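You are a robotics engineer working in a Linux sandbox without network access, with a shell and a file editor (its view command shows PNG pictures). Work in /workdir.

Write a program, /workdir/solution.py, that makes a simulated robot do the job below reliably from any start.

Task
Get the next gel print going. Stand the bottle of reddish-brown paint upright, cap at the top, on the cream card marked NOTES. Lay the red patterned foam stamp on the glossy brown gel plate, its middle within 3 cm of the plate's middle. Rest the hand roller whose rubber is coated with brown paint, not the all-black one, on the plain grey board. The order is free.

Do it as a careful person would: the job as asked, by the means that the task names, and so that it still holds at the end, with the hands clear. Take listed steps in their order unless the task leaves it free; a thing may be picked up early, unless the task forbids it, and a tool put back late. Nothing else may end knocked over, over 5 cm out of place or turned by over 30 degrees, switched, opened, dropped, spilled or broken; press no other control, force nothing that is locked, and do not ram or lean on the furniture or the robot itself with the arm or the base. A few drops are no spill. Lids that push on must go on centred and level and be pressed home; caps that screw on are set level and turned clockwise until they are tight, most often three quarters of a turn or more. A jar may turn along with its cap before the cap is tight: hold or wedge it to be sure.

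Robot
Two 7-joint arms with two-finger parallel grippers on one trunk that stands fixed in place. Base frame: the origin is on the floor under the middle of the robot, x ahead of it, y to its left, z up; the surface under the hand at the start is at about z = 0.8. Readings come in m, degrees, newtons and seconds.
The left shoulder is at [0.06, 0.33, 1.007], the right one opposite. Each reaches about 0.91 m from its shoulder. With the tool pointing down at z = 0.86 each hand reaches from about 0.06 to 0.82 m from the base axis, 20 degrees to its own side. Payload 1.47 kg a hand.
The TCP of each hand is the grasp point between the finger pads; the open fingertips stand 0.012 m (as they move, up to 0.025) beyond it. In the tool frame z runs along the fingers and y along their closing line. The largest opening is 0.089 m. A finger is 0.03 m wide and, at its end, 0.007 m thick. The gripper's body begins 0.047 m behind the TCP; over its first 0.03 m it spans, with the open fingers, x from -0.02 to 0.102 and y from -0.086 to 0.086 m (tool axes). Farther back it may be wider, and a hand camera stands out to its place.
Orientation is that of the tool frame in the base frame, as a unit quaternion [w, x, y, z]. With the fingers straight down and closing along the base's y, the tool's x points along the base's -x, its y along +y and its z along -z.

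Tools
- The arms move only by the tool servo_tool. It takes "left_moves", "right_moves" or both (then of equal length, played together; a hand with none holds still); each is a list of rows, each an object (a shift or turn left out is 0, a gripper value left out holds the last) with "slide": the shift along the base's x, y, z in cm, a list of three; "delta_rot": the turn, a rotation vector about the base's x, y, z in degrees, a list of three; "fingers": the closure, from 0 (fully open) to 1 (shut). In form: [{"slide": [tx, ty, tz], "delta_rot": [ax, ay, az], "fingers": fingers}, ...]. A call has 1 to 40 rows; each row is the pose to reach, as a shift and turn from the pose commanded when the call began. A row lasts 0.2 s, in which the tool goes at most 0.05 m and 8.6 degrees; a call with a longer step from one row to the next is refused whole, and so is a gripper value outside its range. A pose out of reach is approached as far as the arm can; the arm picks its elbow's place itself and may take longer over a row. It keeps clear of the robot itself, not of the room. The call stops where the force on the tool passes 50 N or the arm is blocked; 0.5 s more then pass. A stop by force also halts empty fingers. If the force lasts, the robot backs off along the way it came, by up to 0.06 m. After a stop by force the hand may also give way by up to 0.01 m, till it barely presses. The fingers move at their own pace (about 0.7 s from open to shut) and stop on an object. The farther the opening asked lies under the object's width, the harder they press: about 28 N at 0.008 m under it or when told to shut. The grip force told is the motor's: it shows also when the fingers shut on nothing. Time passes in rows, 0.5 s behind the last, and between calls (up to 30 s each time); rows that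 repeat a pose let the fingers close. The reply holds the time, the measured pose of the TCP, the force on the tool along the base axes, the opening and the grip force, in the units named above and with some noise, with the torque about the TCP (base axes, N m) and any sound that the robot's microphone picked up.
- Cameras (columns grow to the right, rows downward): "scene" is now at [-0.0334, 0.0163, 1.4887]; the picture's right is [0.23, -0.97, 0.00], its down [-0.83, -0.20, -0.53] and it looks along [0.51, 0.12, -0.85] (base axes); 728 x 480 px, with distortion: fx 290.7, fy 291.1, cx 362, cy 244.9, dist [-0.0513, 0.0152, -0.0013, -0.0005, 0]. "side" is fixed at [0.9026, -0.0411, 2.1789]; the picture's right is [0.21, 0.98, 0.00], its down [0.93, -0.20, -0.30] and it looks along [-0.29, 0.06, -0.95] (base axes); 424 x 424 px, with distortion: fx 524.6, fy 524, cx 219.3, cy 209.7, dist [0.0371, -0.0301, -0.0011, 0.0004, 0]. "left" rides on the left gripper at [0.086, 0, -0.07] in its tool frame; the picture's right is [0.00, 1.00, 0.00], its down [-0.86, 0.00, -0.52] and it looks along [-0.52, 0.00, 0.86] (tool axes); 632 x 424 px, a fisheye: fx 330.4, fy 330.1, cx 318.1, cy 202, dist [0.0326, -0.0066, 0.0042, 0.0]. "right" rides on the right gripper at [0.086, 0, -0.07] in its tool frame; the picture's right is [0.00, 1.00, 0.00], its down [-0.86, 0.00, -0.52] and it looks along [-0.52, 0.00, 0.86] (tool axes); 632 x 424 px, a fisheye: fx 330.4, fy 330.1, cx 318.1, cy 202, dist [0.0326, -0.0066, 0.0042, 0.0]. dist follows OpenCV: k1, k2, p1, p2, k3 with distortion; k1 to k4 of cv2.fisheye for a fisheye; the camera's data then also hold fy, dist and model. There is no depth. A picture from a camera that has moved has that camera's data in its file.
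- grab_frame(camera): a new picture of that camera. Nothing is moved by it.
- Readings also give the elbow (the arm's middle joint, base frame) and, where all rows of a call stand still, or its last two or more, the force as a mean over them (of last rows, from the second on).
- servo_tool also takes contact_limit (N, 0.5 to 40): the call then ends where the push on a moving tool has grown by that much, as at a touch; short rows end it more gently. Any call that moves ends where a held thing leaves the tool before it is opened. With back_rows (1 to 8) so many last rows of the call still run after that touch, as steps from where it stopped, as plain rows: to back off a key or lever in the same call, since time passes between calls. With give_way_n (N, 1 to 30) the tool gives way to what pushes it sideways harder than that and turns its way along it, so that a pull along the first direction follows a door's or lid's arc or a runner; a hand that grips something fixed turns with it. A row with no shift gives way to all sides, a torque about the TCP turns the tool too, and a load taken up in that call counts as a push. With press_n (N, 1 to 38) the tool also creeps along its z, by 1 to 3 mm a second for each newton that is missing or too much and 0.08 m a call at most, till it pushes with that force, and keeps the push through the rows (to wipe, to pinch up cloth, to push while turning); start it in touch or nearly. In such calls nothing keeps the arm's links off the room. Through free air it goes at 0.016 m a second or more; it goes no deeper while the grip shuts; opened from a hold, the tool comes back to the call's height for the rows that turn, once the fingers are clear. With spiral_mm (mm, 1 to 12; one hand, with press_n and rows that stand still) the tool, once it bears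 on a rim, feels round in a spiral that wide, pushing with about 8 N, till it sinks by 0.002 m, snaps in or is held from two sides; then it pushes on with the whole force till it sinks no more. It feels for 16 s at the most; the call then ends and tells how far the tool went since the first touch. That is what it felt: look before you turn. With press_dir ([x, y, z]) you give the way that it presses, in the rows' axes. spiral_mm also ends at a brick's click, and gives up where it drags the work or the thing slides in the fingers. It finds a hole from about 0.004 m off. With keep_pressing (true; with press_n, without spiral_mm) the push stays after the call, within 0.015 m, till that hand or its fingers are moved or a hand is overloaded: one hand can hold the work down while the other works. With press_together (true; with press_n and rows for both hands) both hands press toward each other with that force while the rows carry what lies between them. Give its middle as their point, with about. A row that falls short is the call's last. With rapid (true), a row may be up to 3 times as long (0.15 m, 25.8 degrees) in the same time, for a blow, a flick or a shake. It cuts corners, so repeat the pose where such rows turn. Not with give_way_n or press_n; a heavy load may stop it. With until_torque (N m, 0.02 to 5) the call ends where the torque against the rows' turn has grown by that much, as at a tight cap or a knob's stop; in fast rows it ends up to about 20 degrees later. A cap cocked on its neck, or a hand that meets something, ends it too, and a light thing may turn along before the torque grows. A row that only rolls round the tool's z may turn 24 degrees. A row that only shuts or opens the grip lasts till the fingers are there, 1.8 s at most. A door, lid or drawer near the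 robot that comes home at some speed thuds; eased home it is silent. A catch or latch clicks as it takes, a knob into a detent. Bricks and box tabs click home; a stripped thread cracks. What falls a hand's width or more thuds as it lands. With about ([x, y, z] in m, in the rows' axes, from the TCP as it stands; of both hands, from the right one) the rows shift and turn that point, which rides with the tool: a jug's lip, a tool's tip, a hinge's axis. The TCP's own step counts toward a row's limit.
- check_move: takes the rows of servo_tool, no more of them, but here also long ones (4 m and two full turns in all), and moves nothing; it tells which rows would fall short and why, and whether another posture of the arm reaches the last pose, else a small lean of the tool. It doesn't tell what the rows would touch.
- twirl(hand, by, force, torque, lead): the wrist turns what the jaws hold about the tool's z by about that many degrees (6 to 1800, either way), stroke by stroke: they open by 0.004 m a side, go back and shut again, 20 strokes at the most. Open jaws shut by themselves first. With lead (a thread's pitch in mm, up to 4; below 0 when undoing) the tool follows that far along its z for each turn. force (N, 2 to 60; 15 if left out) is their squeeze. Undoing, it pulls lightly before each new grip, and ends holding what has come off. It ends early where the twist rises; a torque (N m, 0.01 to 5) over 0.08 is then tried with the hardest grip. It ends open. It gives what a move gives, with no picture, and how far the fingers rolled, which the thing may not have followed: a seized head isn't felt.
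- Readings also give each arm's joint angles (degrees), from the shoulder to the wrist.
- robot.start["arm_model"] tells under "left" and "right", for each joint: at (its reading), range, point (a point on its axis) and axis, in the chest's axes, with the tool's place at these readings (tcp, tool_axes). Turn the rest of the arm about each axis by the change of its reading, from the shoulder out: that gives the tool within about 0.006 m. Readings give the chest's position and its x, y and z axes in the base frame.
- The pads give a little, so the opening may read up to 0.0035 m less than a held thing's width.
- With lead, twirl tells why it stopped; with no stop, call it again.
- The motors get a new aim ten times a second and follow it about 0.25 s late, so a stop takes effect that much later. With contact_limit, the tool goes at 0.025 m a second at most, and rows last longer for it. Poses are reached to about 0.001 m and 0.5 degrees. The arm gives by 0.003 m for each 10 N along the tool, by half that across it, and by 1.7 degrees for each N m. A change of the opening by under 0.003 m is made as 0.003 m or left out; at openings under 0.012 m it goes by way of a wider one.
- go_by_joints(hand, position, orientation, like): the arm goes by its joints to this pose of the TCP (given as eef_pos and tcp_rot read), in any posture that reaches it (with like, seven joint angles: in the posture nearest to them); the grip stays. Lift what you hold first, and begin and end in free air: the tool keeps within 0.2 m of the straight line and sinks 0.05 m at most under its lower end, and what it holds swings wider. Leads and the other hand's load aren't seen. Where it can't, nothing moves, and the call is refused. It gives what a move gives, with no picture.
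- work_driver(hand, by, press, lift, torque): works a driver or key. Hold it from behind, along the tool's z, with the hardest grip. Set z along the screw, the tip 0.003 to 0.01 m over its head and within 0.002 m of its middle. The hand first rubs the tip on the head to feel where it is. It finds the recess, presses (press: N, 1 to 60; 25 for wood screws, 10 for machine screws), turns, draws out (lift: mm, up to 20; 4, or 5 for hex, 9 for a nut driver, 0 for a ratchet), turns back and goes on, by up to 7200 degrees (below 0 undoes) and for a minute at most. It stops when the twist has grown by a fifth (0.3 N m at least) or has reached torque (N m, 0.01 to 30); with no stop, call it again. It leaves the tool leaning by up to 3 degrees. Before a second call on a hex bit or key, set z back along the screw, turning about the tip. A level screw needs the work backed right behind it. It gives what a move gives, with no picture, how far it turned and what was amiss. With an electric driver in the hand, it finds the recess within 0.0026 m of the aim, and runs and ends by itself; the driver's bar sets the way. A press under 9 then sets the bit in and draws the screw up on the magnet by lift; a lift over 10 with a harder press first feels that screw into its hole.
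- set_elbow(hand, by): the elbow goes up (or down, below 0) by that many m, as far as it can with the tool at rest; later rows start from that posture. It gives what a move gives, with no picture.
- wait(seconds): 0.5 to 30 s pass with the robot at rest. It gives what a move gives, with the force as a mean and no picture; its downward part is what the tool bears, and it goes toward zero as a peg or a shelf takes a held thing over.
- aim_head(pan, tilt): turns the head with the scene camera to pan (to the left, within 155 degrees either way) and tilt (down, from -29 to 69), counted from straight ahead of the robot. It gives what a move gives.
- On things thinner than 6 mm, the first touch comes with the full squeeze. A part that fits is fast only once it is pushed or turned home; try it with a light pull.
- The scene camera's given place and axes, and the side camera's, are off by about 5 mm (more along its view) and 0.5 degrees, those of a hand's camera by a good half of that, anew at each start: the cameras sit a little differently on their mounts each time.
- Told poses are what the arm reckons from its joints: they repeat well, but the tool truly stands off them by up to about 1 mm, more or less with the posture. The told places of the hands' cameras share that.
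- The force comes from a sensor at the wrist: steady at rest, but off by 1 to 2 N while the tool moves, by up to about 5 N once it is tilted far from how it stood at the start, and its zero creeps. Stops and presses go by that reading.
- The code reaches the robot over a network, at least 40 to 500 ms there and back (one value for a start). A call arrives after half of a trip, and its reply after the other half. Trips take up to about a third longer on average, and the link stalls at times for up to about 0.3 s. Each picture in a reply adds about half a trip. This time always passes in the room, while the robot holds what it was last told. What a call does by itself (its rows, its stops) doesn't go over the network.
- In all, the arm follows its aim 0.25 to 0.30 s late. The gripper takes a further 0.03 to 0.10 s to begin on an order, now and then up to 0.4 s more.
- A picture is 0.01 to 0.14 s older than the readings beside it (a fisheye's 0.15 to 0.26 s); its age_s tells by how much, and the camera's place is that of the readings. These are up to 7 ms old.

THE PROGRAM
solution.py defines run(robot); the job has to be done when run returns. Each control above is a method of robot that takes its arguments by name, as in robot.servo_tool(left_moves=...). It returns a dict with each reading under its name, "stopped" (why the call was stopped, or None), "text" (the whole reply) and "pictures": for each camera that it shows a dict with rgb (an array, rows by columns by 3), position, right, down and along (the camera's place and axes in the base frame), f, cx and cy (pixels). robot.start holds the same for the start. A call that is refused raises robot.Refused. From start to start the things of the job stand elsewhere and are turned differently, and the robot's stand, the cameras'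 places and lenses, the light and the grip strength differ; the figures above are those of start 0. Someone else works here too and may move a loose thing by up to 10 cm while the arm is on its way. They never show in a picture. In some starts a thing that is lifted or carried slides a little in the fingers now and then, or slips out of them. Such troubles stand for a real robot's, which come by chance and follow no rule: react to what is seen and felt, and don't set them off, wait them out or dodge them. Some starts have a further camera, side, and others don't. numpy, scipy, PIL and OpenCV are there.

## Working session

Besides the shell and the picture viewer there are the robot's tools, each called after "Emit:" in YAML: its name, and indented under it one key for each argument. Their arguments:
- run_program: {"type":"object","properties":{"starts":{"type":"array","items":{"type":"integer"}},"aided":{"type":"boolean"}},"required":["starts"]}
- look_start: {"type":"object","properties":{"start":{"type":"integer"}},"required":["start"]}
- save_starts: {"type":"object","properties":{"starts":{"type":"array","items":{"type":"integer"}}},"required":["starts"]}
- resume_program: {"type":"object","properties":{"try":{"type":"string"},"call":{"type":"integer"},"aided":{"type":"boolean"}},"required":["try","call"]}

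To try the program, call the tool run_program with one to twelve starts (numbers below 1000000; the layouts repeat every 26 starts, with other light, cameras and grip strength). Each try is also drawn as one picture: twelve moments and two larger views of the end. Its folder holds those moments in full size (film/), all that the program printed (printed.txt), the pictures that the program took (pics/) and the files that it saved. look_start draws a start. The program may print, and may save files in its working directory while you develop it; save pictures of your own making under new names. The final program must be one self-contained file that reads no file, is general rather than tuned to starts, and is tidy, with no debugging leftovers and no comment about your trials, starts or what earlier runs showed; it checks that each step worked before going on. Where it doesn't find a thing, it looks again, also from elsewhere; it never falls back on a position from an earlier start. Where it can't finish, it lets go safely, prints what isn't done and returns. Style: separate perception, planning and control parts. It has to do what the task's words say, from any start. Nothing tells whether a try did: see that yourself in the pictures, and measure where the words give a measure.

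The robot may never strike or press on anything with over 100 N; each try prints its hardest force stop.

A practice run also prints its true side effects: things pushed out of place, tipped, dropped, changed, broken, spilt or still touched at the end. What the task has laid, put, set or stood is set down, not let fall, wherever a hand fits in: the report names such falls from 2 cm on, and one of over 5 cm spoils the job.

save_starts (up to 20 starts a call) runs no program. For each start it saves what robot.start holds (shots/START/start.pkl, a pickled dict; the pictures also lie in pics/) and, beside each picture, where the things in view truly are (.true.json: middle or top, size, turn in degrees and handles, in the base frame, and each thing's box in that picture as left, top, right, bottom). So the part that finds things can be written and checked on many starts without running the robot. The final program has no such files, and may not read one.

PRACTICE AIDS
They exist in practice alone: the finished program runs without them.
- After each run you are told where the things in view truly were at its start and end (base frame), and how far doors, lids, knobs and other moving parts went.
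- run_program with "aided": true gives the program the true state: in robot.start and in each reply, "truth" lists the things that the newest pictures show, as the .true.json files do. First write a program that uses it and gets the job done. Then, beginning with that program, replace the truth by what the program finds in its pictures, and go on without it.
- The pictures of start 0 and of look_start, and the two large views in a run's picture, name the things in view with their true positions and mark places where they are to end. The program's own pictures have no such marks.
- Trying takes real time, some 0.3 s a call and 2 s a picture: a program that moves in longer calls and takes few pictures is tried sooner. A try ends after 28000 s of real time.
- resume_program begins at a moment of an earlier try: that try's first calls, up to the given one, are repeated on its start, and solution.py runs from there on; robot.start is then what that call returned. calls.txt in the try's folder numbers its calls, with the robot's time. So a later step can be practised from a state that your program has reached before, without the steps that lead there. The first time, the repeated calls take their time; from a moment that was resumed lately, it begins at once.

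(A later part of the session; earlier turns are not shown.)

View /workdir/runs/025_start107/film.png

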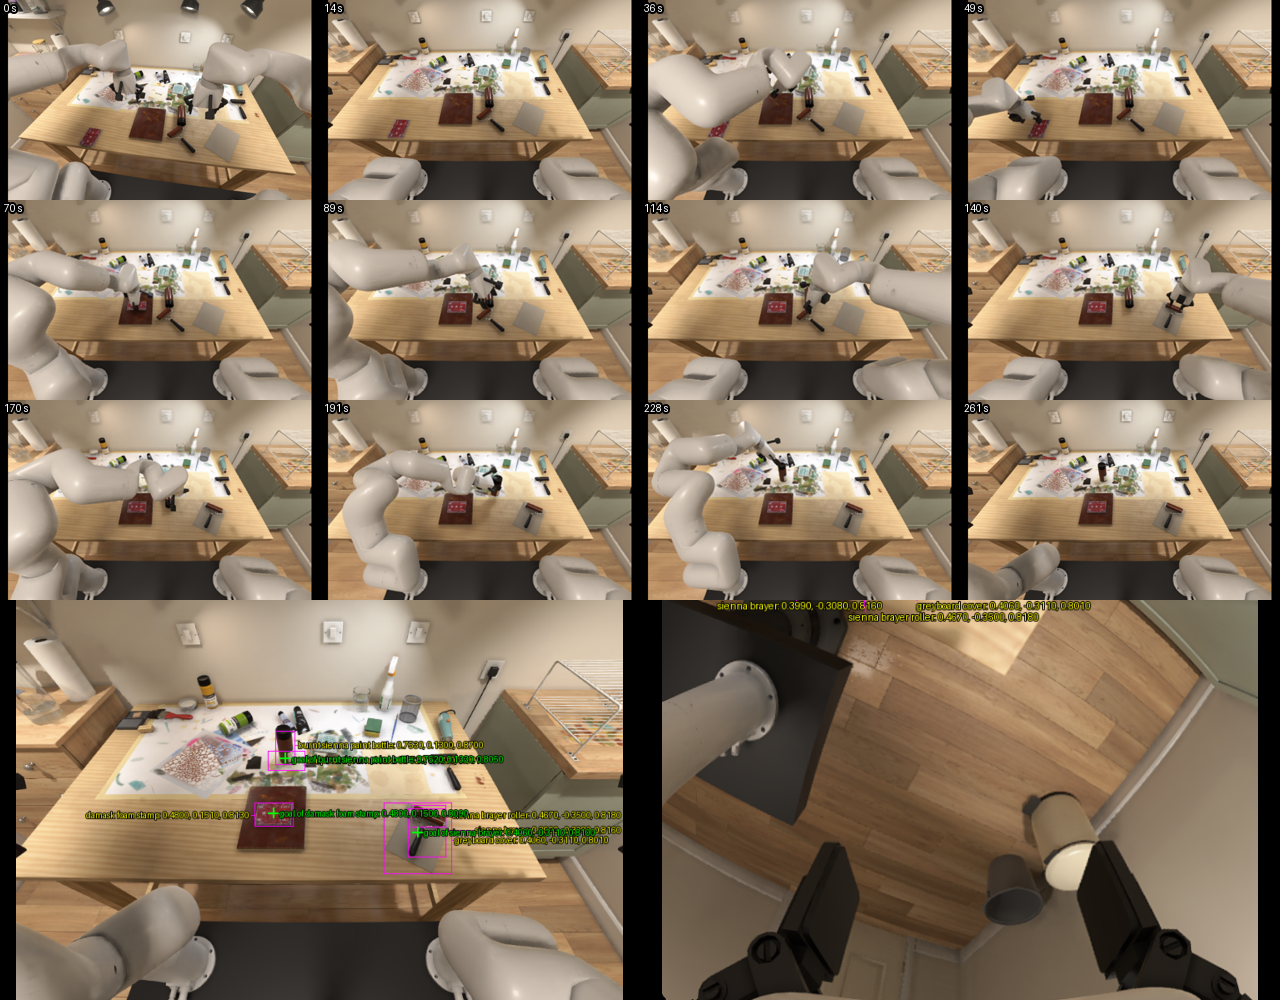

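Emit:
run_program:
  starts: [113,114,115,116,117,118,119,120,121,122,123,124]
  aided: false

```text
start 113: the program ran to its end; ended at 280 s after 127 calls; force stops 0; side effects: none; picture: runs/026_start113/film.png
truly, at the start (base frame, m): burnt sienna paint bottle middle [0.602, -0.16, 0.829], turned -90.0 degrees; chipboard journal card middle [0.777, -0.1, 0.801], turned -87.0 degrees; damask foam stamp middle [0.501, 0.371, 0.804], turned -75.0 degrees; gel plate face top [0.53, 0.05, 0.809], turned -90.0 degrees; sienna brayer middle [0.375, -0.127, 0.813], turned -91.0 degrees; greyboard cover middle [0.465, -0.356, 0.801], turned 18.0 degrees; gel printing plate middle [0.53, 0.05, 0.804], turned -90.0 degrees; sienna brayer roller middle [0.455, -0.129, 0.816], turned to -2.6 degrees (shut 0.0, open 360.0); burnt sienna paint bottle lid middle [0.53, -0.16, 0.829], turned to 0.0 degrees (shut 0.0, open 150.0)
truly, at the end (base frame, m): burnt sienna paint bottle middle [0.777, -0.1, 0.87], turned 77.0 degrees; chipboard journal card middle [0.777, -0.1, 0.801], turned -87.0 degrees; damask foam stamp middle [0.528, 0.051, 0.813], turned 180.0 degrees; gel plate face top [0.53, 0.05, 0.809], turned -90.0 degrees; sienna brayer middle [0.463, -0.349, 0.816], turned -162.0 degrees; greyboard cover middle [0.465, -0.356, 0.801], turned 18.0 degrees; sienna brayer roller middle [0.487, -0.425, 0.818], turned to -0.4 degrees (shut 0.0, open 360.0)
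truly, parts that move: sienna brayer roller turns from 0 (shut) to 360 (open) degrees: -2.6 at the start, -2.6 to 0.6 on the way, -0.4 at the end; burnt sienna paint bottle lid turns from 0 (shut) to 150 (open) degrees: 0 at the start, 0 to 0 on the way, -0 at the end; spare black brayer roller turns from 0 (shut) to 360 (open) degrees: 0 at the start, 0 to 0 on the way, 0 at the end
Done: stamp, roller and bottle are in their places.

start 114: the program ran to its end; ended at 307 s after 147 calls; force stops 0; side effects: none; picture: runs/026_start114/film.png
truly, at the start (base frame, m): burnt sienna paint bottle middle [0.552, -0.11, 0.829], turned -90.0 degrees; chipboard journal card middle [0.809, 0.056, 0.801], turned 12.0 degrees; damask foam stamp middle [0.403, 0.519, 0.804], turned 127.0 degrees; gel plate face top [0.48, 0.1, 0.809], turned -90.0 degrees; sienna brayer middle [0.342, -0.107, 0.813], turned -80.0 degrees; greyboard cover middle [0.45, -0.32, 0.801], turned 80.0 degrees; burnt sienna paint bottle lid middle [0.48, -0.11, 0.829], turned to 0.0 degrees (shut 0.0, open 150.0); sienna brayer roller middle [0.42, -0.093, 0.816], turned to -2.5 degrees (shut 0.0, open 360.0); gel printing plate middle [0.48, 0.1, 0.804], turned -90.0 degrees; bottom tea-dyed page middle [0.71, -0.335, 0.8], its own corners [[0.567, -0.232, 0.8], [0.574, -0.448, 0.801], [0.853, -0.438, 0.8], [0.846, -0.222, 0.8]], 100% lying open; middle tea-dyed page middle [0.713, -0.339, 0.801], its own corners [[0.574, -0.23, 0.8], [0.572, -0.446, 0.801], [0.851, -0.448, 0.8], [0.853, -0.232, 0.801]], 100% lying open; top tea-dyed page middle [0.716, -0.343, 0.801], its own corners [[0.582, -0.228, 0.801], [0.571, -0.444, 0.801], [0.85, -0.458, 0.801], [0.861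, -0.243, 0.801]], 100% lying open
truly, at the end (base frame, m): burnt sienna paint bottle middle [0.811, 0.055, 0.87], turned 60.0 degrees; chipboard journal card middle [0.809, 0.056, 0.801], turned 12.0 degrees; damask foam stamp middle [0.481, 0.102, 0.813], turned 0.0 degrees; gel plate face top [0.48, 0.1, 0.809], turned -90.0 degrees; sienna brayer middle [0.443, -0.318, 0.816], turned -101.0 degrees; greyboard cover middle [0.45, -0.32, 0.801], turned 80.0 degrees
truly, parts that move: burnt sienna paint bottle lid turns from 0 (shut) to 150 (open) degrees: 0 at the start, 0 to 0 on the way, -0 at the end; sienna brayer roller turns from 0 (shut) to 360 (open) degrees: -2.5 at the start, -6.7 to -2.5 on the way, -6.7 at the end; spare black brayer roller turns from 0 (shut) to 360 (open) degrees: 0 at the start, 0 to 0 on the way, 0 at the end; pewter grey paint tube lid turns from 0 (shut) to 150 (open) degrees: -0 at the start, -0 to -0 on the way, -0 at the end; turquoise paint tube lid turns from 0 (shut) to 150 (open) degrees: -0 at the start, -0 to -0 on the way, -0 at the end; lime green paint bottle lid turns from 0 (shut) to 150 (open) degrees: 0 at the start, 0 to 0 on the way, 0 at the end
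Setback with the stamp: the second finger did not get down beside the stamp.
Done: stamp, roller and bottle are in their places.

start 115: the program ran to its end; ended at 346 s after 164 calls; force stops 0; side effects: none; picture: runs/026_start115/film.png
truly, at the start (base frame, m): burnt sienna paint bottle middle [0.552, -0.06, 0.829], turned -90.0 degrees; chipboard journal card middle [0.7, 0.074, 0.801], turned 78.0 degrees; damask foam stamp middle [0.365, 0.552, 0.804], turned 93.0 degrees; gel plate face top [0.48, 0.15, 0.809], turned -90.0 degrees; sienna brayer middle [0.366, -0.099, 0.813], turned 53.0 degrees; greyboard cover middle [0.407, -0.343, 0.801], turned -88.0 degrees; gel printing plate middle [0.48, 0.15, 0.804], turned -90.0 degrees; burnt sienna paint bottle lid middle [0.48, -0.06, 0.829], turned to 0.0 degrees (shut 0.0, open 150.0); sienna brayer roller middle [0.302, -0.051, 0.816], turned to -2.5 degrees (shut 0.0, open 360.0); small teal and brown print middle [0.793, 0.351, 0.8], its own corners [[0.71, 0.382, 0.8], [0.784, 0.263, 0.8], [0.876, 0.32, 0.801], [0.802, 0.439, 0.8]], 100% lying open; pebble stencil middle [0.758, 0.462, 0.801], its own corners [[0.697, 0.669, 0.8], [0.551, 0.402, 0.802], [0.818, 0.255, 0.803], [0.964, 0.523, 0.8]], 100% lying open
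truly, at the end (base frame, m): burnt sienna paint bottle middle [0.7, 0.073, 0.87], turned -18.0 degrees; chipboard journal card middle [0.7, 0.074, 0.801], turned 78.0 degrees; damask foam stamp middle [0.48, 0.15, 0.813], turned 0.0 degrees; gel plate face top [0.48, 0.15, 0.809], turned -90.0 degrees; sienna brayer middle [0.413, -0.344, 0.816], turned 92.0 degrees; greyboard cover middle [0.407, -0.343, 0.801], turned -88.0 degrees; sienna brayer roller middle [0.334, -0.347, 0.818], turned to -4.5 degrees (shut 0.0, open 360.0)
truly, parts that move: burnt sienna paint bottle lid turns from 0 (shut) to 150 (open) degrees: 0 at the start, 0 to 0 on the way, -0 at the end; sienna brayer roller turns from 0 (shut) to 360 (open) degrees: -2.5 at the start, -4.5 to -2.5 on the way, -4.5 at the end; spare black brayer roller turns from 0 (shut) to 360 (open) degrees: 0 at the start, 0 to 0 on the way, 0 at the end; pewter grey paint tube lid turns from 0 (shut) to 150 (open) degrees: -0 at the start, -0 to -0 on the way, -0 at the end; lime green paint bottle lid turns from 0 (shut) to 150 (open) degrees: 0 at the start, 0 to 0 on the way, 0 at the end
Setback with the stamp: servo_tool was stopped in row 39 (left hand): the held thing left the tool; the commanded pose is now the measured one.
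Setback with the bottle: servo_tool was stopped in row 11 (left hand): the held thing left the tool; the commanded pose is now the measured one.
Done: stamp, roller and bottle are in their places.

start 116: the program ran to its end; ended at 316 s after 144 calls; force stops 0; side effects: none; picture: runs/026_start116/film.png
truly, at the start (base frame, m): burnt sienna paint bottle middle [0.552, -0.11, 0.829], turned -90.0 degrees; chipboard journal card middle [0.739, 0.071, 0.801], turned 11.0 degrees; damask foam stamp middle [0.415, 0.494, 0.804], turned -92.0 degrees; gel plate face top [0.48, 0.1, 0.809], turned -90.0 degrees; sienna brayer middle [0.32, -0.1, 0.813], turned -90.0 degrees; greyboard cover middle [0.432, -0.372, 0.801], turned -135.0 degrees; burnt sienna paint bottle lid middle [0.48, -0.11, 0.829], turned to 0.0 degrees (shut 0.0, open 150.0); sienna brayer roller middle [0.4, -0.1, 0.816], turned to -2.6 degrees (shut 0.0, open 360.0); gel printing plate middle [0.48, 0.1, 0.804], turned -90.0 degrees; bottom tea-dyed page middle [0.71, -0.335, 0.8], its own corners [[0.567, -0.232, 0.8], [0.574, -0.448, 0.801], [0.853, -0.438, 0.8], [0.846, -0.222, 0.8]], 100% lying open; middle tea-dyed page middle [0.713, -0.339, 0.801], its own corners [[0.574, -0.23, 0.8], [0.572, -0.446, 0.801], [0.851, -0.448, 0.8], [0.853, -0.232, 0.801]], 100% lying open; top tea-dyed page middle [0.716, -0.343, 0.801], its own corners [[0.582, -0.228, 0.801], [0.571, -0.444, 0.801], [0.85, -0.458, 0.801], [0.861, -0.243, 0.801]], 100% lying open; small teal and brown print middle [0.793, 0.301, 0.8], its own corners [[0.71, 0.332, 0.8], [0.784, 0.213, 0.8], [0.876, 0.27, 0.801], [0.802, 0.389, 0.8]], 100% lying open
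truly, at the end (base frame, m): burnt sienna paint bottle middle [0.739, 0.07, 0.87], turned 30.0 degrees; chipboard journal card middle [0.739, 0.071, 0.801], turned 11.0 degrees; damask foam stamp middle [0.479, 0.1, 0.813], turned 180.0 degrees; gel plate face top [0.48, 0.1, 0.809], turned -90.0 degrees; sienna brayer middle [0.427, -0.367, 0.816], turned -135.0 degrees; greyboard cover middle [0.432, -0.372, 0.801], turned -135.0 degrees; sienna brayer roller middle [0.483, -0.423, 0.818], turned to -3.0 degrees (shut 0.0, open 360.0)
truly, parts that move: burnt sienna paint bottle lid turns from 0 (shut) to 150 (open) degrees: 0 at the start, 0 to 0 on the way, -0 at the end; sienna brayer roller turns from 0 (shut) to 360 (open) degrees: -2.6 at the start, -3.4 to -1.1 on the way, -3 at the end; spare black brayer roller turns from 0 (shut) to 360 (open) degrees: 0 at the start, 0 to 0 on the way, 0 at the end; lime green paint bottle lid turns from 0 (shut) to 150 (open) degrees: 0 at the start, 0 to 0 on the way, 0 at the end; pewter grey paint tube lid turns from 0 (shut) to 150 (open) degrees: -0 at the start, -0 to -0 on the way, -0 at the end
Setback with the stamp: the first finger met something on its way down.
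Done: stamp, roller and bottle are in their places.

start 117: the program ran to its end; ended at 275 s after 124 calls; force stops 0; side effects: none; picture: runs/026_start117/film.png
truly, at the start (base frame, m): burnt sienna paint bottle middle [0.553, -0.16, 0.829], turned -90.0 degrees; chipboard journal card middle [0.707, 0.115, 0.801], turned -179.0 degrees; damask foam stamp middle [0.35, 0.365, 0.804], turned 76.0 degrees; gel plate face top [0.48, 0.05, 0.809], turned -90.0 degrees; sienna brayer middle [0.32, -0.15, 0.813], turned -90.0 degrees; greyboard cover middle [0.353, -0.36, 0.801], turned 3.0 degrees; gel printing plate middle [0.48, 0.05, 0.804], turned -90.0 degrees; bottom tea-dyed page middle [0.71, -0.385, 0.8], its own corners [[0.567, -0.282, 0.8], [0.574, -0.498, 0.801], [0.853, -0.488, 0.8], [0.846, -0.272, 0.8]], 100% lying open; middle tea-dyed page middle [0.713, -0.389, 0.801], its own corners [[0.574, -0.28, 0.8], [0.573, -0.496, 0.801], [0.852, -0.498, 0.8], [0.853, -0.282, 0.801]], 100% lying open; top tea-dyed page middle [0.716, -0.393, 0.801], its own corners [[0.582, -0.278, 0.801], [0.571, -0.494, 0.801], [0.85, -0.508, 0.801], [0.861, -0.292, 0.801]], 100% lying open; burnt sienna paint bottle lid middle [0.48, -0.16, 0.829], turned to 0.0 degrees (shut 0.0, open 150.0); sienna brayer roller middle [0.4, -0.15, 0.816], turned to -2.6 degrees (shut 0.0, open 360.0); spare black brayer middle [0.668, -0.59, 0.813], turned -87.0 degrees; spare black brayer roller middle [0.748, -0.586, 0.816], turned to 0.0 degrees (shut 0.0, open 360.0); wave foam stamp middle [0.855, -0.131, 0.803], turned -99.0 degrees; small teal and brown print middle [0.793, 0.251, 0.8], its own corners [[0.71, 0.282, 0.8], [0.784, 0.163, 0.8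], [0.876, 0.22, 0.801], [0.802, 0.339, 0.8]], 100% lying open
truly, at the end (base frame, m): burnt sienna paint bottle middle [0.707, 0.114, 0.87], turned 15.0 degrees; chipboard journal card middle [0.707, 0.115, 0.801], turned -179.0 degrees; damask foam stamp middle [0.479, 0.049, 0.813], turned 0.0 degrees; gel plate face top [0.48, 0.05, 0.809], turned -90.0 degrees; sienna brayer middle [0.352, -0.351, 0.816], turned -178.0 degrees; greyboard cover middle [0.353, -0.36, 0.801], turned 3.0 degrees; sienna brayer roller middle [0.356, -0.431, 0.818], turned to -3.9 degrees (shut 0.0, open 360.0)
truly, parts that move: burnt sienna paint bottle lid turns from 0 (shut) to 150 (open) degrees: 0 at the start, 0 to 0 on the way, -0 at the end; sienna brayer roller turns from 0 (shut) to 360 (open) degrees: -2.6 at the start, -3.9 to -2.6 on the way, -3.9 at the end; spare black brayer roller turns from 0 (shut) to 360 (open) degrees: 0 at the start, 0 to 0 on the way, 0 at the end; lime green paint bottle lid turns from 0 (shut) to 150 (open) degrees: 0 at the start, 0 to 0 on the way, 0 at the end; pewter grey paint tube lid turns from 0 (shut) to 150 (open) degrees: -0 at the start, -0 to -0 on the way, -0 at the end
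Done: stamp, roller and bottle are in their places.

start 118: the program ran to its end; ended at 287 s after 122 calls; force stops 0; side effects: none; picture: runs/026_start118/film.png
truly, at the start (base frame, m): burnt sienna paint bottle middle [0.552, -0.11, 0.829], turned -90.0 degrees; chipboard journal card middle [0.728, 0.104, 0.801], turned -119.0 degrees; damask foam stamp middle [0.354, 0.457, 0.804], turned 162.0 degrees; gel plate face top [0.48, 0.1, 0.809], turned -90.0 degrees; sienna brayer middle [0.403, -0.118, 0.813], turned 177.0 degrees; greyboard cover middle [0.336, -0.427, 0.801], turned 3.0 degrees; sienna brayer roller middle [0.399, -0.197, 0.816], turned to -2.5 degrees (shut 0.0, open 360.0); burnt sienna paint bottle lid middle [0.48, -0.11, 0.829], turned to 0.0 degrees (shut 0.0, open 150.0); gel printing plate middle [0.48, 0.1, 0.804], turned -90.0 degrees; bottom tea-dyed page middle [0.71, -0.335, 0.8], its own corners [[0.567, -0.232, 0.8], [0.574, -0.448, 0.801], [0.853, -0.438, 0.8], [0.846, -0.222, 0.8]], 100% lying open; middle tea-dyed page middle [0.713, -0.339, 0.801], its own corners [[0.574, -0.23, 0.8], [0.572, -0.446, 0.801], [0.851, -0.448, 0.8], [0.853, -0.232, 0.801]], 100% lying open; top tea-dyed page middle [0.716, -0.343, 0.801], its own corners [[0.582, -0.228, 0.801], [0.571, -0.444, 0.801], [0.85, -0.458, 0.801], [0.861, -0.243, 0.801]], 100% lying open; spare black brayer middle [0.668, -0.54, 0.813], turned -87.0 degrees
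truly, at the end (base frame, m): burnt sienna paint bottle middle [0.73, 0.103, 0.87], turned 30.0 degrees; chipboard journal card middle [0.728, 0.104, 0.801], turned -119.0 degrees; damask foam stamp middle [0.48, 0.099, 0.813], turned -180.0 degrees; gel plate face top [0.48, 0.1, 0.809], turned -90.0 degrees; sienna brayer middle [0.337, -0.419, 0.816], turned -176.0 degrees; greyboard cover middle [0.336, -0.427, 0.801], turned 3.0 degrees; sienna brayer roller middle [0.342, -0.499, 0.818], turned to -4.9 degrees (shut 0.0, open 360.0)
truly, parts that move: sienna brayer roller turns from 0 (shut) to 360 (open) degrees: -2.5 at the start, -5.5 to -2.5 on the way, -4.9 at the end; burnt sienna paint bottle lid turns from 0 (shut) to 150 (open) degrees: 0 at the start, 0 to 0 on the way, -0 at the end; spare black brayer roller turns from 0 (shut) to 360 (open) degrees: 0 at the start, 0 to 0 on the way, 0 at the end; lime green paint bottle lid turns from 0 (shut) to 150 (open) degrees: 0 at the start, 0 to 0 on the way, 0 at the end
Done: stamp, roller and bottle are in their places.

start 119: the program ran to its end; ended at 265 s after 122 calls; force stops 0; side effects: none; picture: runs/026_start119/film.png
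truly, at the start (base frame, m): burnt sienna paint bottle middle [0.602, -0.11, 0.829], turned -90.0 degrees; chipboard journal card middle [0.736, -0.068, 0.801], turned -78.0 degrees; damask foam stamp middle [0.392, 0.509, 0.804], turned -71.0 degrees; gel plate face top [0.53, 0.1, 0.809], turned -90.0 degrees; sienna brayer middle [0.435, -0.068, 0.813], turned 87.0 degrees; greyboard cover middle [0.444, -0.332, 0.801], turned -65.0 degrees; burnt sienna paint bottle lid middle [0.53, -0.11, 0.829], turned to 0.0 degrees (shut 0.0, open 150.0); gel printing plate middle [0.53, 0.1, 0.804], turned -90.0 degrees; sienna brayer roller middle [0.355, -0.064, 0.816], turned to -2.5 degrees (shut 0.0, open 360.0); bottom tea-dyed page middle [0.76, -0.335, 0.8], its own corners [[0.617, -0.232, 0.8], [0.624, -0.448, 0.801], [0.903, -0.438, 0.8], [0.896, -0.222, 0.8]], 100% lying open; middle tea-dyed page middle [0.763, -0.339, 0.801], its own corners [[0.624, -0.23, 0.8], [0.622, -0.446, 0.801], [0.901, -0.448, 0.8], [0.903, -0.232, 0.801]], 100% lying open
truly, at the end (base frame, m): burnt sienna paint bottle middle [0.736, -0.067, 0.87], turned 46.0 degrees; chipboard journal card middle [0.736, -0.068, 0.801], turned -78.0 degrees; damask foam stamp middle [0.53, 0.102, 0.813], turned 179.0 degrees; gel plate face top [0.53, 0.1, 0.809], turned -90.0 degrees; sienna brayer middle [0.452, -0.33, 0.816], turned 115.0 degrees; greyboard cover middle [0.444, -0.332, 0.801], turned -65.0 degrees; sienna brayer roller middle [0.38, -0.363, 0.818], turned to -3.0 degrees (shut 0.0, open 360.0)
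truly, parts that move: burnt sienna paint bottle lid turns from 0 (shut) to 150 (open) degrees: 0 at the start, 0 to 0 on the way, -0 at the end; sienna brayer roller turns from 0 (shut) to 360 (open) degrees: -2.5 at the start, -3.4 to -2.5 on the way, -3 at the end; spare black brayer roller turns from 0 (shut) to 360 (open) degrees: 0 at the start, 0 to 0 on the way, 0 at the end
Done: stamp, roller and bottle are in their places.

start 120: the program ran to its end; ended at 272 s after 125 calls; force stops 0; side effects: none; picture: runs/026_start120/film.png
truly, at the start (base frame, m): burnt sienna paint bottle middle [0.552, -0.11, 0.829], turned -90.0 degrees; chipboard journal card middle [0.791, 0.07, 0.801], turned -25.0 degrees; damask foam stamp middle [0.427, 0.445, 0.804], turned -27.0 degrees; gel plate face top [0.48, 0.1, 0.809], turned -90.0 degrees; sienna brayer middle [0.354, -0.109, 0.813], turned 53.0 degrees; greyboard cover middle [0.357, -0.297, 0.801], turned -59.0 degrees; burnt sienna paint bottle lid middle [0.48, -0.11, 0.829], turned to 0.0 degrees (shut 0.0, open 150.0); sienna brayer roller middle [0.291, -0.061, 0.816], turned to -2.5 degrees (shut 0.0, open 360.0); gel printing plate middle [0.48, 0.1, 0.804], turned -90.0 degrees; bottom tea-dyed page middle [0.71, -0.335, 0.8], its own corners [[0.567, -0.232, 0.8], [0.574, -0.448, 0.801], [0.853, -0.438, 0.8], [0.846, -0.222, 0.8]], 100% lying open; middle tea-dyed page middle [0.713, -0.339, 0.801], its own corners [[0.574, -0.23, 0.8], [0.572, -0.446, 0.801], [0.851, -0.448, 0.8], [0.853, -0.232, 0.801]], 100% lying open; top tea-dyed page middle [0.716, -0.343, 0.801], its own corners [[0.582, -0.228, 0.801], [0.571, -0.444, 0.801], [0.85, -0.458, 0.801], [0.861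, -0.243, 0.801]], 100% lying open
truly, at the end (base frame, m): burnt sienna paint bottle middle [0.792, 0.069, 0.87], turned 45.0 degrees; chipboard journal card middle [0.791, 0.07, 0.801], turned -25.0 degrees; damask foam stamp middle [0.479, 0.099, 0.813], turned 0.0 degrees; gel plate face top [0.48, 0.1, 0.809], turned -90.0 degrees; sienna brayer middle [0.365, -0.293, 0.816], turned 120.0 degrees; greyboard cover middle [0.357, -0.297, 0.801], turned -59.0 degrees; sienna brayer roller middle [0.297, -0.333, 0.818], turned to -4.1 degrees (shut 0.0, open 360.0)
truly, parts that move: burnt sienna paint bottle lid turns from 0 (shut) to 150 (open) degrees: 0 at the start, 0 to 0 on the way, -0 at the end; sienna brayer roller turns from 0 (shut) to 360 (open) degrees: -2.5 at the start, -4.5 to -2.5 on the way, -4.1 at the end; pewter grey paint tube lid turns from 0 (shut) to 150 (open) degrees: -0 at the start, -0 to -0 on the way, -0 at the end; turquoise paint tube lid turns from 0 (shut) to 150 (open) degrees: -0 at the start, -0 to -0 on the way, -0 at the end; lime green paint bottle lid turns from 0 (shut) to 150 (open) degrees: 0 at the start, 0 to 0 on the way, 0 at the end; spare black brayer roller turns from 0 (shut) to 360 (open) degrees: 0 at the start, 0 to 0 on the way, 0 at the end
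Done: stamp, roller and bottle are in their places.

start 121: the program ran to its end; ended at 349 s after 147 calls; force stops 0; side effects: none; picture: runs/026_start121/film.png
truly, at the start (base frame, m): burnt sienna paint bottle middle [0.502, -0.06, 0.829], turned -90.0 degrees; chipboard journal card middle [0.651, 0.146, 0.801], turned 45.0 degrees; damask foam stamp middle [0.348, 0.51, 0.804], turned 111.0 degrees; gel plate face top [0.43, 0.15, 0.809], turned -90.0 degrees; sienna brayer middle [0.302, -0.051, 0.813], turned 96.0 degrees; greyboard cover middle [0.38, -0.399, 0.801], turned -146.0 degrees; burnt sienna paint bottle lid middle [0.43, -0.06, 0.829], turned to 0.0 degrees (shut 0.0, open 150.0); sienna brayer roller middle [0.223, -0.059, 0.816], turned to -2.5 degrees (shut 0.0, open 360.0); gel printing plate middle [0.43, 0.15, 0.804], turned -90.0 degrees; bottom tea-dyed page middle [0.66, -0.285, 0.8], its own corners [[0.517, -0.182, 0.8], [0.524, -0.398, 0.801], [0.803, -0.388, 0.8], [0.796, -0.172, 0.8]], 100% lying open; middle tea-dyed page middle [0.663, -0.289, 0.801], its own corners [[0.524, -0.18, 0.8], [0.523, -0.396, 0.801], [0.801, -0.398, 0.8], [0.803, -0.182, 0.801]], 100% lying open; top tea-dyed page middle [0.666, -0.293, 0.801], its own corners [[0.532, -0.178, 0.801], [0.521, -0.394, 0.801], [0.8, -0.408, 0.801], [0.811, -0.193, 0.801]], 100% lying open; spare black brayer middle [0.618, -0.49, 0.813], turned -87.0 degrees; wave foam stamp middle [0.805, -0.031, 0.803], turned -99.0 degrees
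truly, at the end (base frame, m): burnt sienna paint bottle middle [0.65, 0.145, 0.87], turned 0.0 degrees; chipboard journal card middle [0.651, 0.146, 0.801], turned 45.0 degrees; damask foam stamp middle [0.43, 0.15, 0.813], turned 0.0 degrees; gel plate face top [0.43, 0.15, 0.809], turned -90.0 degrees; sienna brayer middle [0.385, -0.405, 0.816], turned 34.0 degrees; greyboard cover middle [0.38, -0.399, 0.801], turned -146.0 degrees; sienna brayer roller middle [0.34, -0.339, 0.818], turned to -5.6 degrees (shut 0.0, open 360.0)
truly, parts that move: burnt sienna paint bottle lid turns from 0 (shut) to 150 (open) degrees: 0 at the start, 0 to 0 on the way, -0 at the end; sienna brayer roller turns from 0 (shut) to 360 (open) degrees: -2.5 at the start, -5.7 to -2.3 on the way, -5.6 at the end; spare black brayer roller turns from 0 (shut) to 360 (open) degrees: 0 at the start, 0 to 0 on the way, 0 at the end; lime green paint bottle lid turns from 0 (shut) to 150 (open) degrees: 0 at the start, 0 to 0 on the way, 0 at the end
Setback with the stamp: servo_tool was stopped in row 15 (left hand): the held thing left the tool; the commanded pose is now the measured one.
Done: stamp, roller and bottle are in their places.

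start 122: the program ran to its end; ended at 269 s after 138 calls; force stops 0; side effects: none; picture: runs/026_start122/film.png
truly, at the start (base frame, m): burnt sienna paint bottle middle [0.502, -0.16, 0.829], turned -90.0 degrees; chipboard journal card middle [0.654, 0.02, 0.801], turned 174.0 degrees; damask foam stamp middle [0.323, 0.471, 0.804], turned -19.0 degrees; gel plate face top [0.43, 0.05, 0.809], turned -90.0 degrees; sienna brayer middle [0.27, -0.15, 0.814], turned -90.0 degrees; greyboard cover middle [0.294, -0.259, 0.801], turned 79.0 degrees; gel printing plate middle [0.43, 0.05, 0.804], turned -90.0 degrees; burnt sienna paint bottle lid middle [0.43, -0.16, 0.829], turned to 0.0 degrees (shut 0.0, open 150.0); sienna brayer roller middle [0.35, -0.15, 0.817], turned to -2.8 degrees (shut 0.0, open 360.0); small teal and brown print middle [0.743, 0.251, 0.8], its own corners [[0.66, 0.282, 0.8], [0.734, 0.163, 0.8], [0.826, 0.22, 0.801], [0.752, 0.339, 0.8]], 100% lying open; bottom tea-dyed page middle [0.66, -0.385, 0.8], its own corners [[0.517, -0.282, 0.8], [0.524, -0.498, 0.801], [0.803, -0.488, 0.8], [0.796, -0.272, 0.8]], 100% lying open; pebble stencil middle [0.707, 0.362, 0.801], its own corners [[0.647, 0.569, 0.8], [0.501, 0.302, 0.802], [0.768, 0.155, 0.803], [0.914, 0.423, 0.8]], 100% lying open; middle tea-dyed page middle [0.663, -0.389, 0.801], its own corners [[0.524, -0.28, 0.8], [0.522, -0.496, 0.801], [0.801, -0.498, 0.8], [0.803, -0.282, 0.801]], 100% lying open; top tea-dyed page middle [0.666, -0.393, 0.801], its own corners [[0.532, -0.278, 0.801], [0.521, -0.494, 0.801], [0.8, -0.508, 0.801], [0.811, -0.293, 0.801]], 100% lying open
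truly, at the end (base frame, m): burnt sienna paint bottle middle [0.655, 0.02, 0.87], turned 15.0 degrees; chipboard journal card middle [0.654, 0.02, 0.801], turned 174.0 degrees; damask foam stamp middle [0.43, 0.051, 0.813], turned 0.0 degrees; gel plate face top [0.43, 0.05, 0.809], turned -90.0 degrees; sienna brayer middle [0.284, -0.257, 0.816], turned -101.0 degrees; greyboard cover middle [0.294, -0.259, 0.801], turned 79.0 degrees
truly, parts that move: burnt sienna paint bottle lid turns from 0 (shut) to 150 (open) degrees: 0 at the start, 0 to 0 on the way, -0 at the end; sienna brayer roller turns from 0 (shut) to 360 (open) degrees: -2.8 at the start, -2.8 to 0.8 on the way, 0.8 at the end; lime green paint bottle lid turns from 0 (shut) to 150 (open) degrees: 0 at the start, 0 to 0 on the way, 0 at the end; pewter grey paint tube lid turns from 0 (shut) to 150 (open) degrees: -0 at the start, -0 to -0 on the way, -0 at the end
Setback with the stamp: the first finger met something on its way down.
Done: stamp, roller and bottle are in their places.

start 123: the program ran to its end; ended at 258 s after 122 calls; force stops 0; side effects: none; picture: runs/026_start123/film.png
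truly, at the start (base frame, m): burnt sienna paint bottle middle [0.553, -0.11, 0.829], turned -90.0 degrees; chipboard journal card middle [0.721, 0.087, 0.801], turned -170.0 degrees; damask foam stamp middle [0.409, 0.369, 0.804], turned 96.0 degrees; gel plate face top [0.48, 0.1, 0.809], turned -90.0 degrees; sienna brayer middle [0.382, -0.16, 0.813], turned -84.0 degrees; greyboard cover middle [0.475, -0.35, 0.801], turned -176.0 degrees; gel printing plate middle [0.48, 0.1, 0.804], turned -90.0 degrees; bottom tea-dyed page middle [0.71, -0.335, 0.8], its own corners [[0.567, -0.232, 0.8], [0.574, -0.448, 0.801], [0.853, -0.438, 0.8], [0.846, -0.222, 0.8]], 100% lying open; middle tea-dyed page middle [0.713, -0.339, 0.801], its own corners [[0.574, -0.23, 0.8], [0.573, -0.446, 0.801], [0.852, -0.448, 0.8], [0.853, -0.232, 0.801]], 100% lying open; top tea-dyed page middle [0.716, -0.343, 0.801], its own corners [[0.582, -0.228, 0.801], [0.571, -0.444, 0.801], [0.85, -0.458, 0.801], [0.861, -0.242, 0.801]], 100% lying open; sienna brayer roller middle [0.462, -0.152, 0.816], turned to -1.8 degrees (shut 0.0, open 360.0); burnt sienna paint bottle lid middle [0.48, -0.11, 0.829], turned to -0.0 degrees (shut 0.0, open 150.0); spare black brayer middle [0.668, -0.54, 0.813], turned -87.0 degrees; spare black brayer roller middle [0.748, -0.536, 0.816], turned to 0.0 degrees (shut 0.0, open 360.0); sponge middle [0.945, -0.285, 0.816]; wave foam stamp middle [0.855, -0.081, 0.803], turned -99.0 degrees
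truly, at the end (base frame, m): burnt sienna paint bottle middle [0.721, 0.086, 0.87], turned 32.0 degrees; chipboard journal card middle [0.721, 0.087, 0.801], turned -170.0 degrees; damask foam stamp middle [0.48, 0.1, 0.813], turned 0.0 degrees; gel plate face top [0.48, 0.1, 0.809], turned -90.0 degrees; sienna brayer middle [0.475, -0.342, 0.816], turned -176.0 degrees; greyboard cover middle [0.475, -0.35, 0.801], turned -176.0 degrees; sienna brayer roller middle [0.481, -0.422, 0.818], turned to -42.7 degrees (shut 0.0, open 360.0)
truly, parts that move: sienna brayer roller turns from 0 (shut) to 360 (open) degrees: -1.8 at the start, -42.8 to -1.8 on the way, -42.7 at the end; burnt sienna paint bottle lid turns from 0 (shut) to 150 (open) degrees: -0 at the start, -0 to -0 on the way, -0 at the end; spare black brayer roller turns from 0 (shut) to 360 (open) degrees: 0 at the start, 0 to 0 on the way, 0 at the end; pewter grey paint tube lid turns from 0 (shut) to 150 (open) degrees: -0 at the start, -0 to -0 on the way, -0 at the end; lime green paint bottle lid turns from 0 (shut) to 150 (open) degrees: 0 at the start, 0 to 0 on the way, 0 at the end
Done: stamp, roller and bottle are in their places.

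start 124: the program ran to its end; ended at 324 s after 127 calls; force stops 0; side effects: none; picture: runs/026_start124/film.png
truly, at the start (base frame, m): burnt sienna paint bottle middle [0.502, -0.06, 0.829], turned -90.0 degrees; chipboard journal card middle [0.745, 0.158, 0.801], turned 180.0 degrees; damask foam stamp middle [0.348, 0.498, 0.804], turned -22.0 degrees; gel plate face top [0.43, 0.15, 0.809], turned -90.0 degrees; sienna brayer middle [0.321, -0.049, 0.813], turned 87.0 degrees; greyboard cover middle [0.345, -0.275, 0.801], turned -69.0 degrees; burnt sienna paint bottle lid middle [0.43, -0.06, 0.829], turned to 0.0 degrees (shut 0.0, open 150.0); sienna brayer roller middle [0.241, -0.044, 0.816], turned to -2.5 degrees (shut 0.0, open 360.0); gel printing plate middle [0.43, 0.15, 0.804], turned -90.0 degrees; bottom tea-dyed page middle [0.66, -0.285, 0.8], its own corners [[0.517, -0.182, 0.8], [0.524, -0.398, 0.801], [0.803, -0.388, 0.8], [0.796, -0.172, 0.8]], 100% lying open; middle tea-dyed page middle [0.663, -0.289, 0.801], its own corners [[0.524, -0.18, 0.8], [0.523, -0.396, 0.801], [0.801, -0.398, 0.8], [0.803, -0.182, 0.801]], 100% lying open; top tea-dyed page middle [0.666, -0.293, 0.801], its own corners [[0.532, -0.178, 0.801], [0.521, -0.394, 0.801], [0.8, -0.408, 0.801], [0.811, -0.193, 0.801]], 100% lying open
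truly, at the end (base frame, m): burnt sienna paint bottle middle [0.746, 0.155, 0.87], turned 30.0 degrees; chipboard journal card middle [0.745, 0.158, 0.801], turned 180.0 degrees; damask foam stamp middle [0.431, 0.149, 0.813], turned 0.0 degrees; gel plate face top [0.43, 0.15, 0.809], turned -90.0 degrees; sienna brayer middle [0.338, -0.278, 0.816], turned -69.0 degrees; greyboard cover middle [0.345, -0.275, 0.801], turned -69.0 degrees
truly, parts that move: burnt sienna paint bottle lid turns from 0 (shut) to 150 (open) degrees: 0 at the start, 0 to 0 on the way, -0 at the end; sienna brayer roller turns from 0 (shut) to 360 (open) degrees: -2.5 at the start, -6.3 to -2.5 on the way, -6.3 at the end; spare black brayer roller turns from 0 (shut) to 360 (open) degrees: 0 at the start, 0 to 0 on the way, 0 at the end; lime green paint bottle lid turns from 0 (shut) to 150 (open) degrees: 0 at the start, 0 to 0 on the way, 0 at the end; pewter grey paint tube lid turns from 0 (shut) to 150 (open) degrees: -0 at the start, -0 to -0 on the way, -0 at the end; turquoise paint tube lid turns from 0 (shut) to 150 (open) degrees: -0 at the start, -0 to -0 on the way, -0 at the end
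Done: stamp, roller and bottle are in their places.
```

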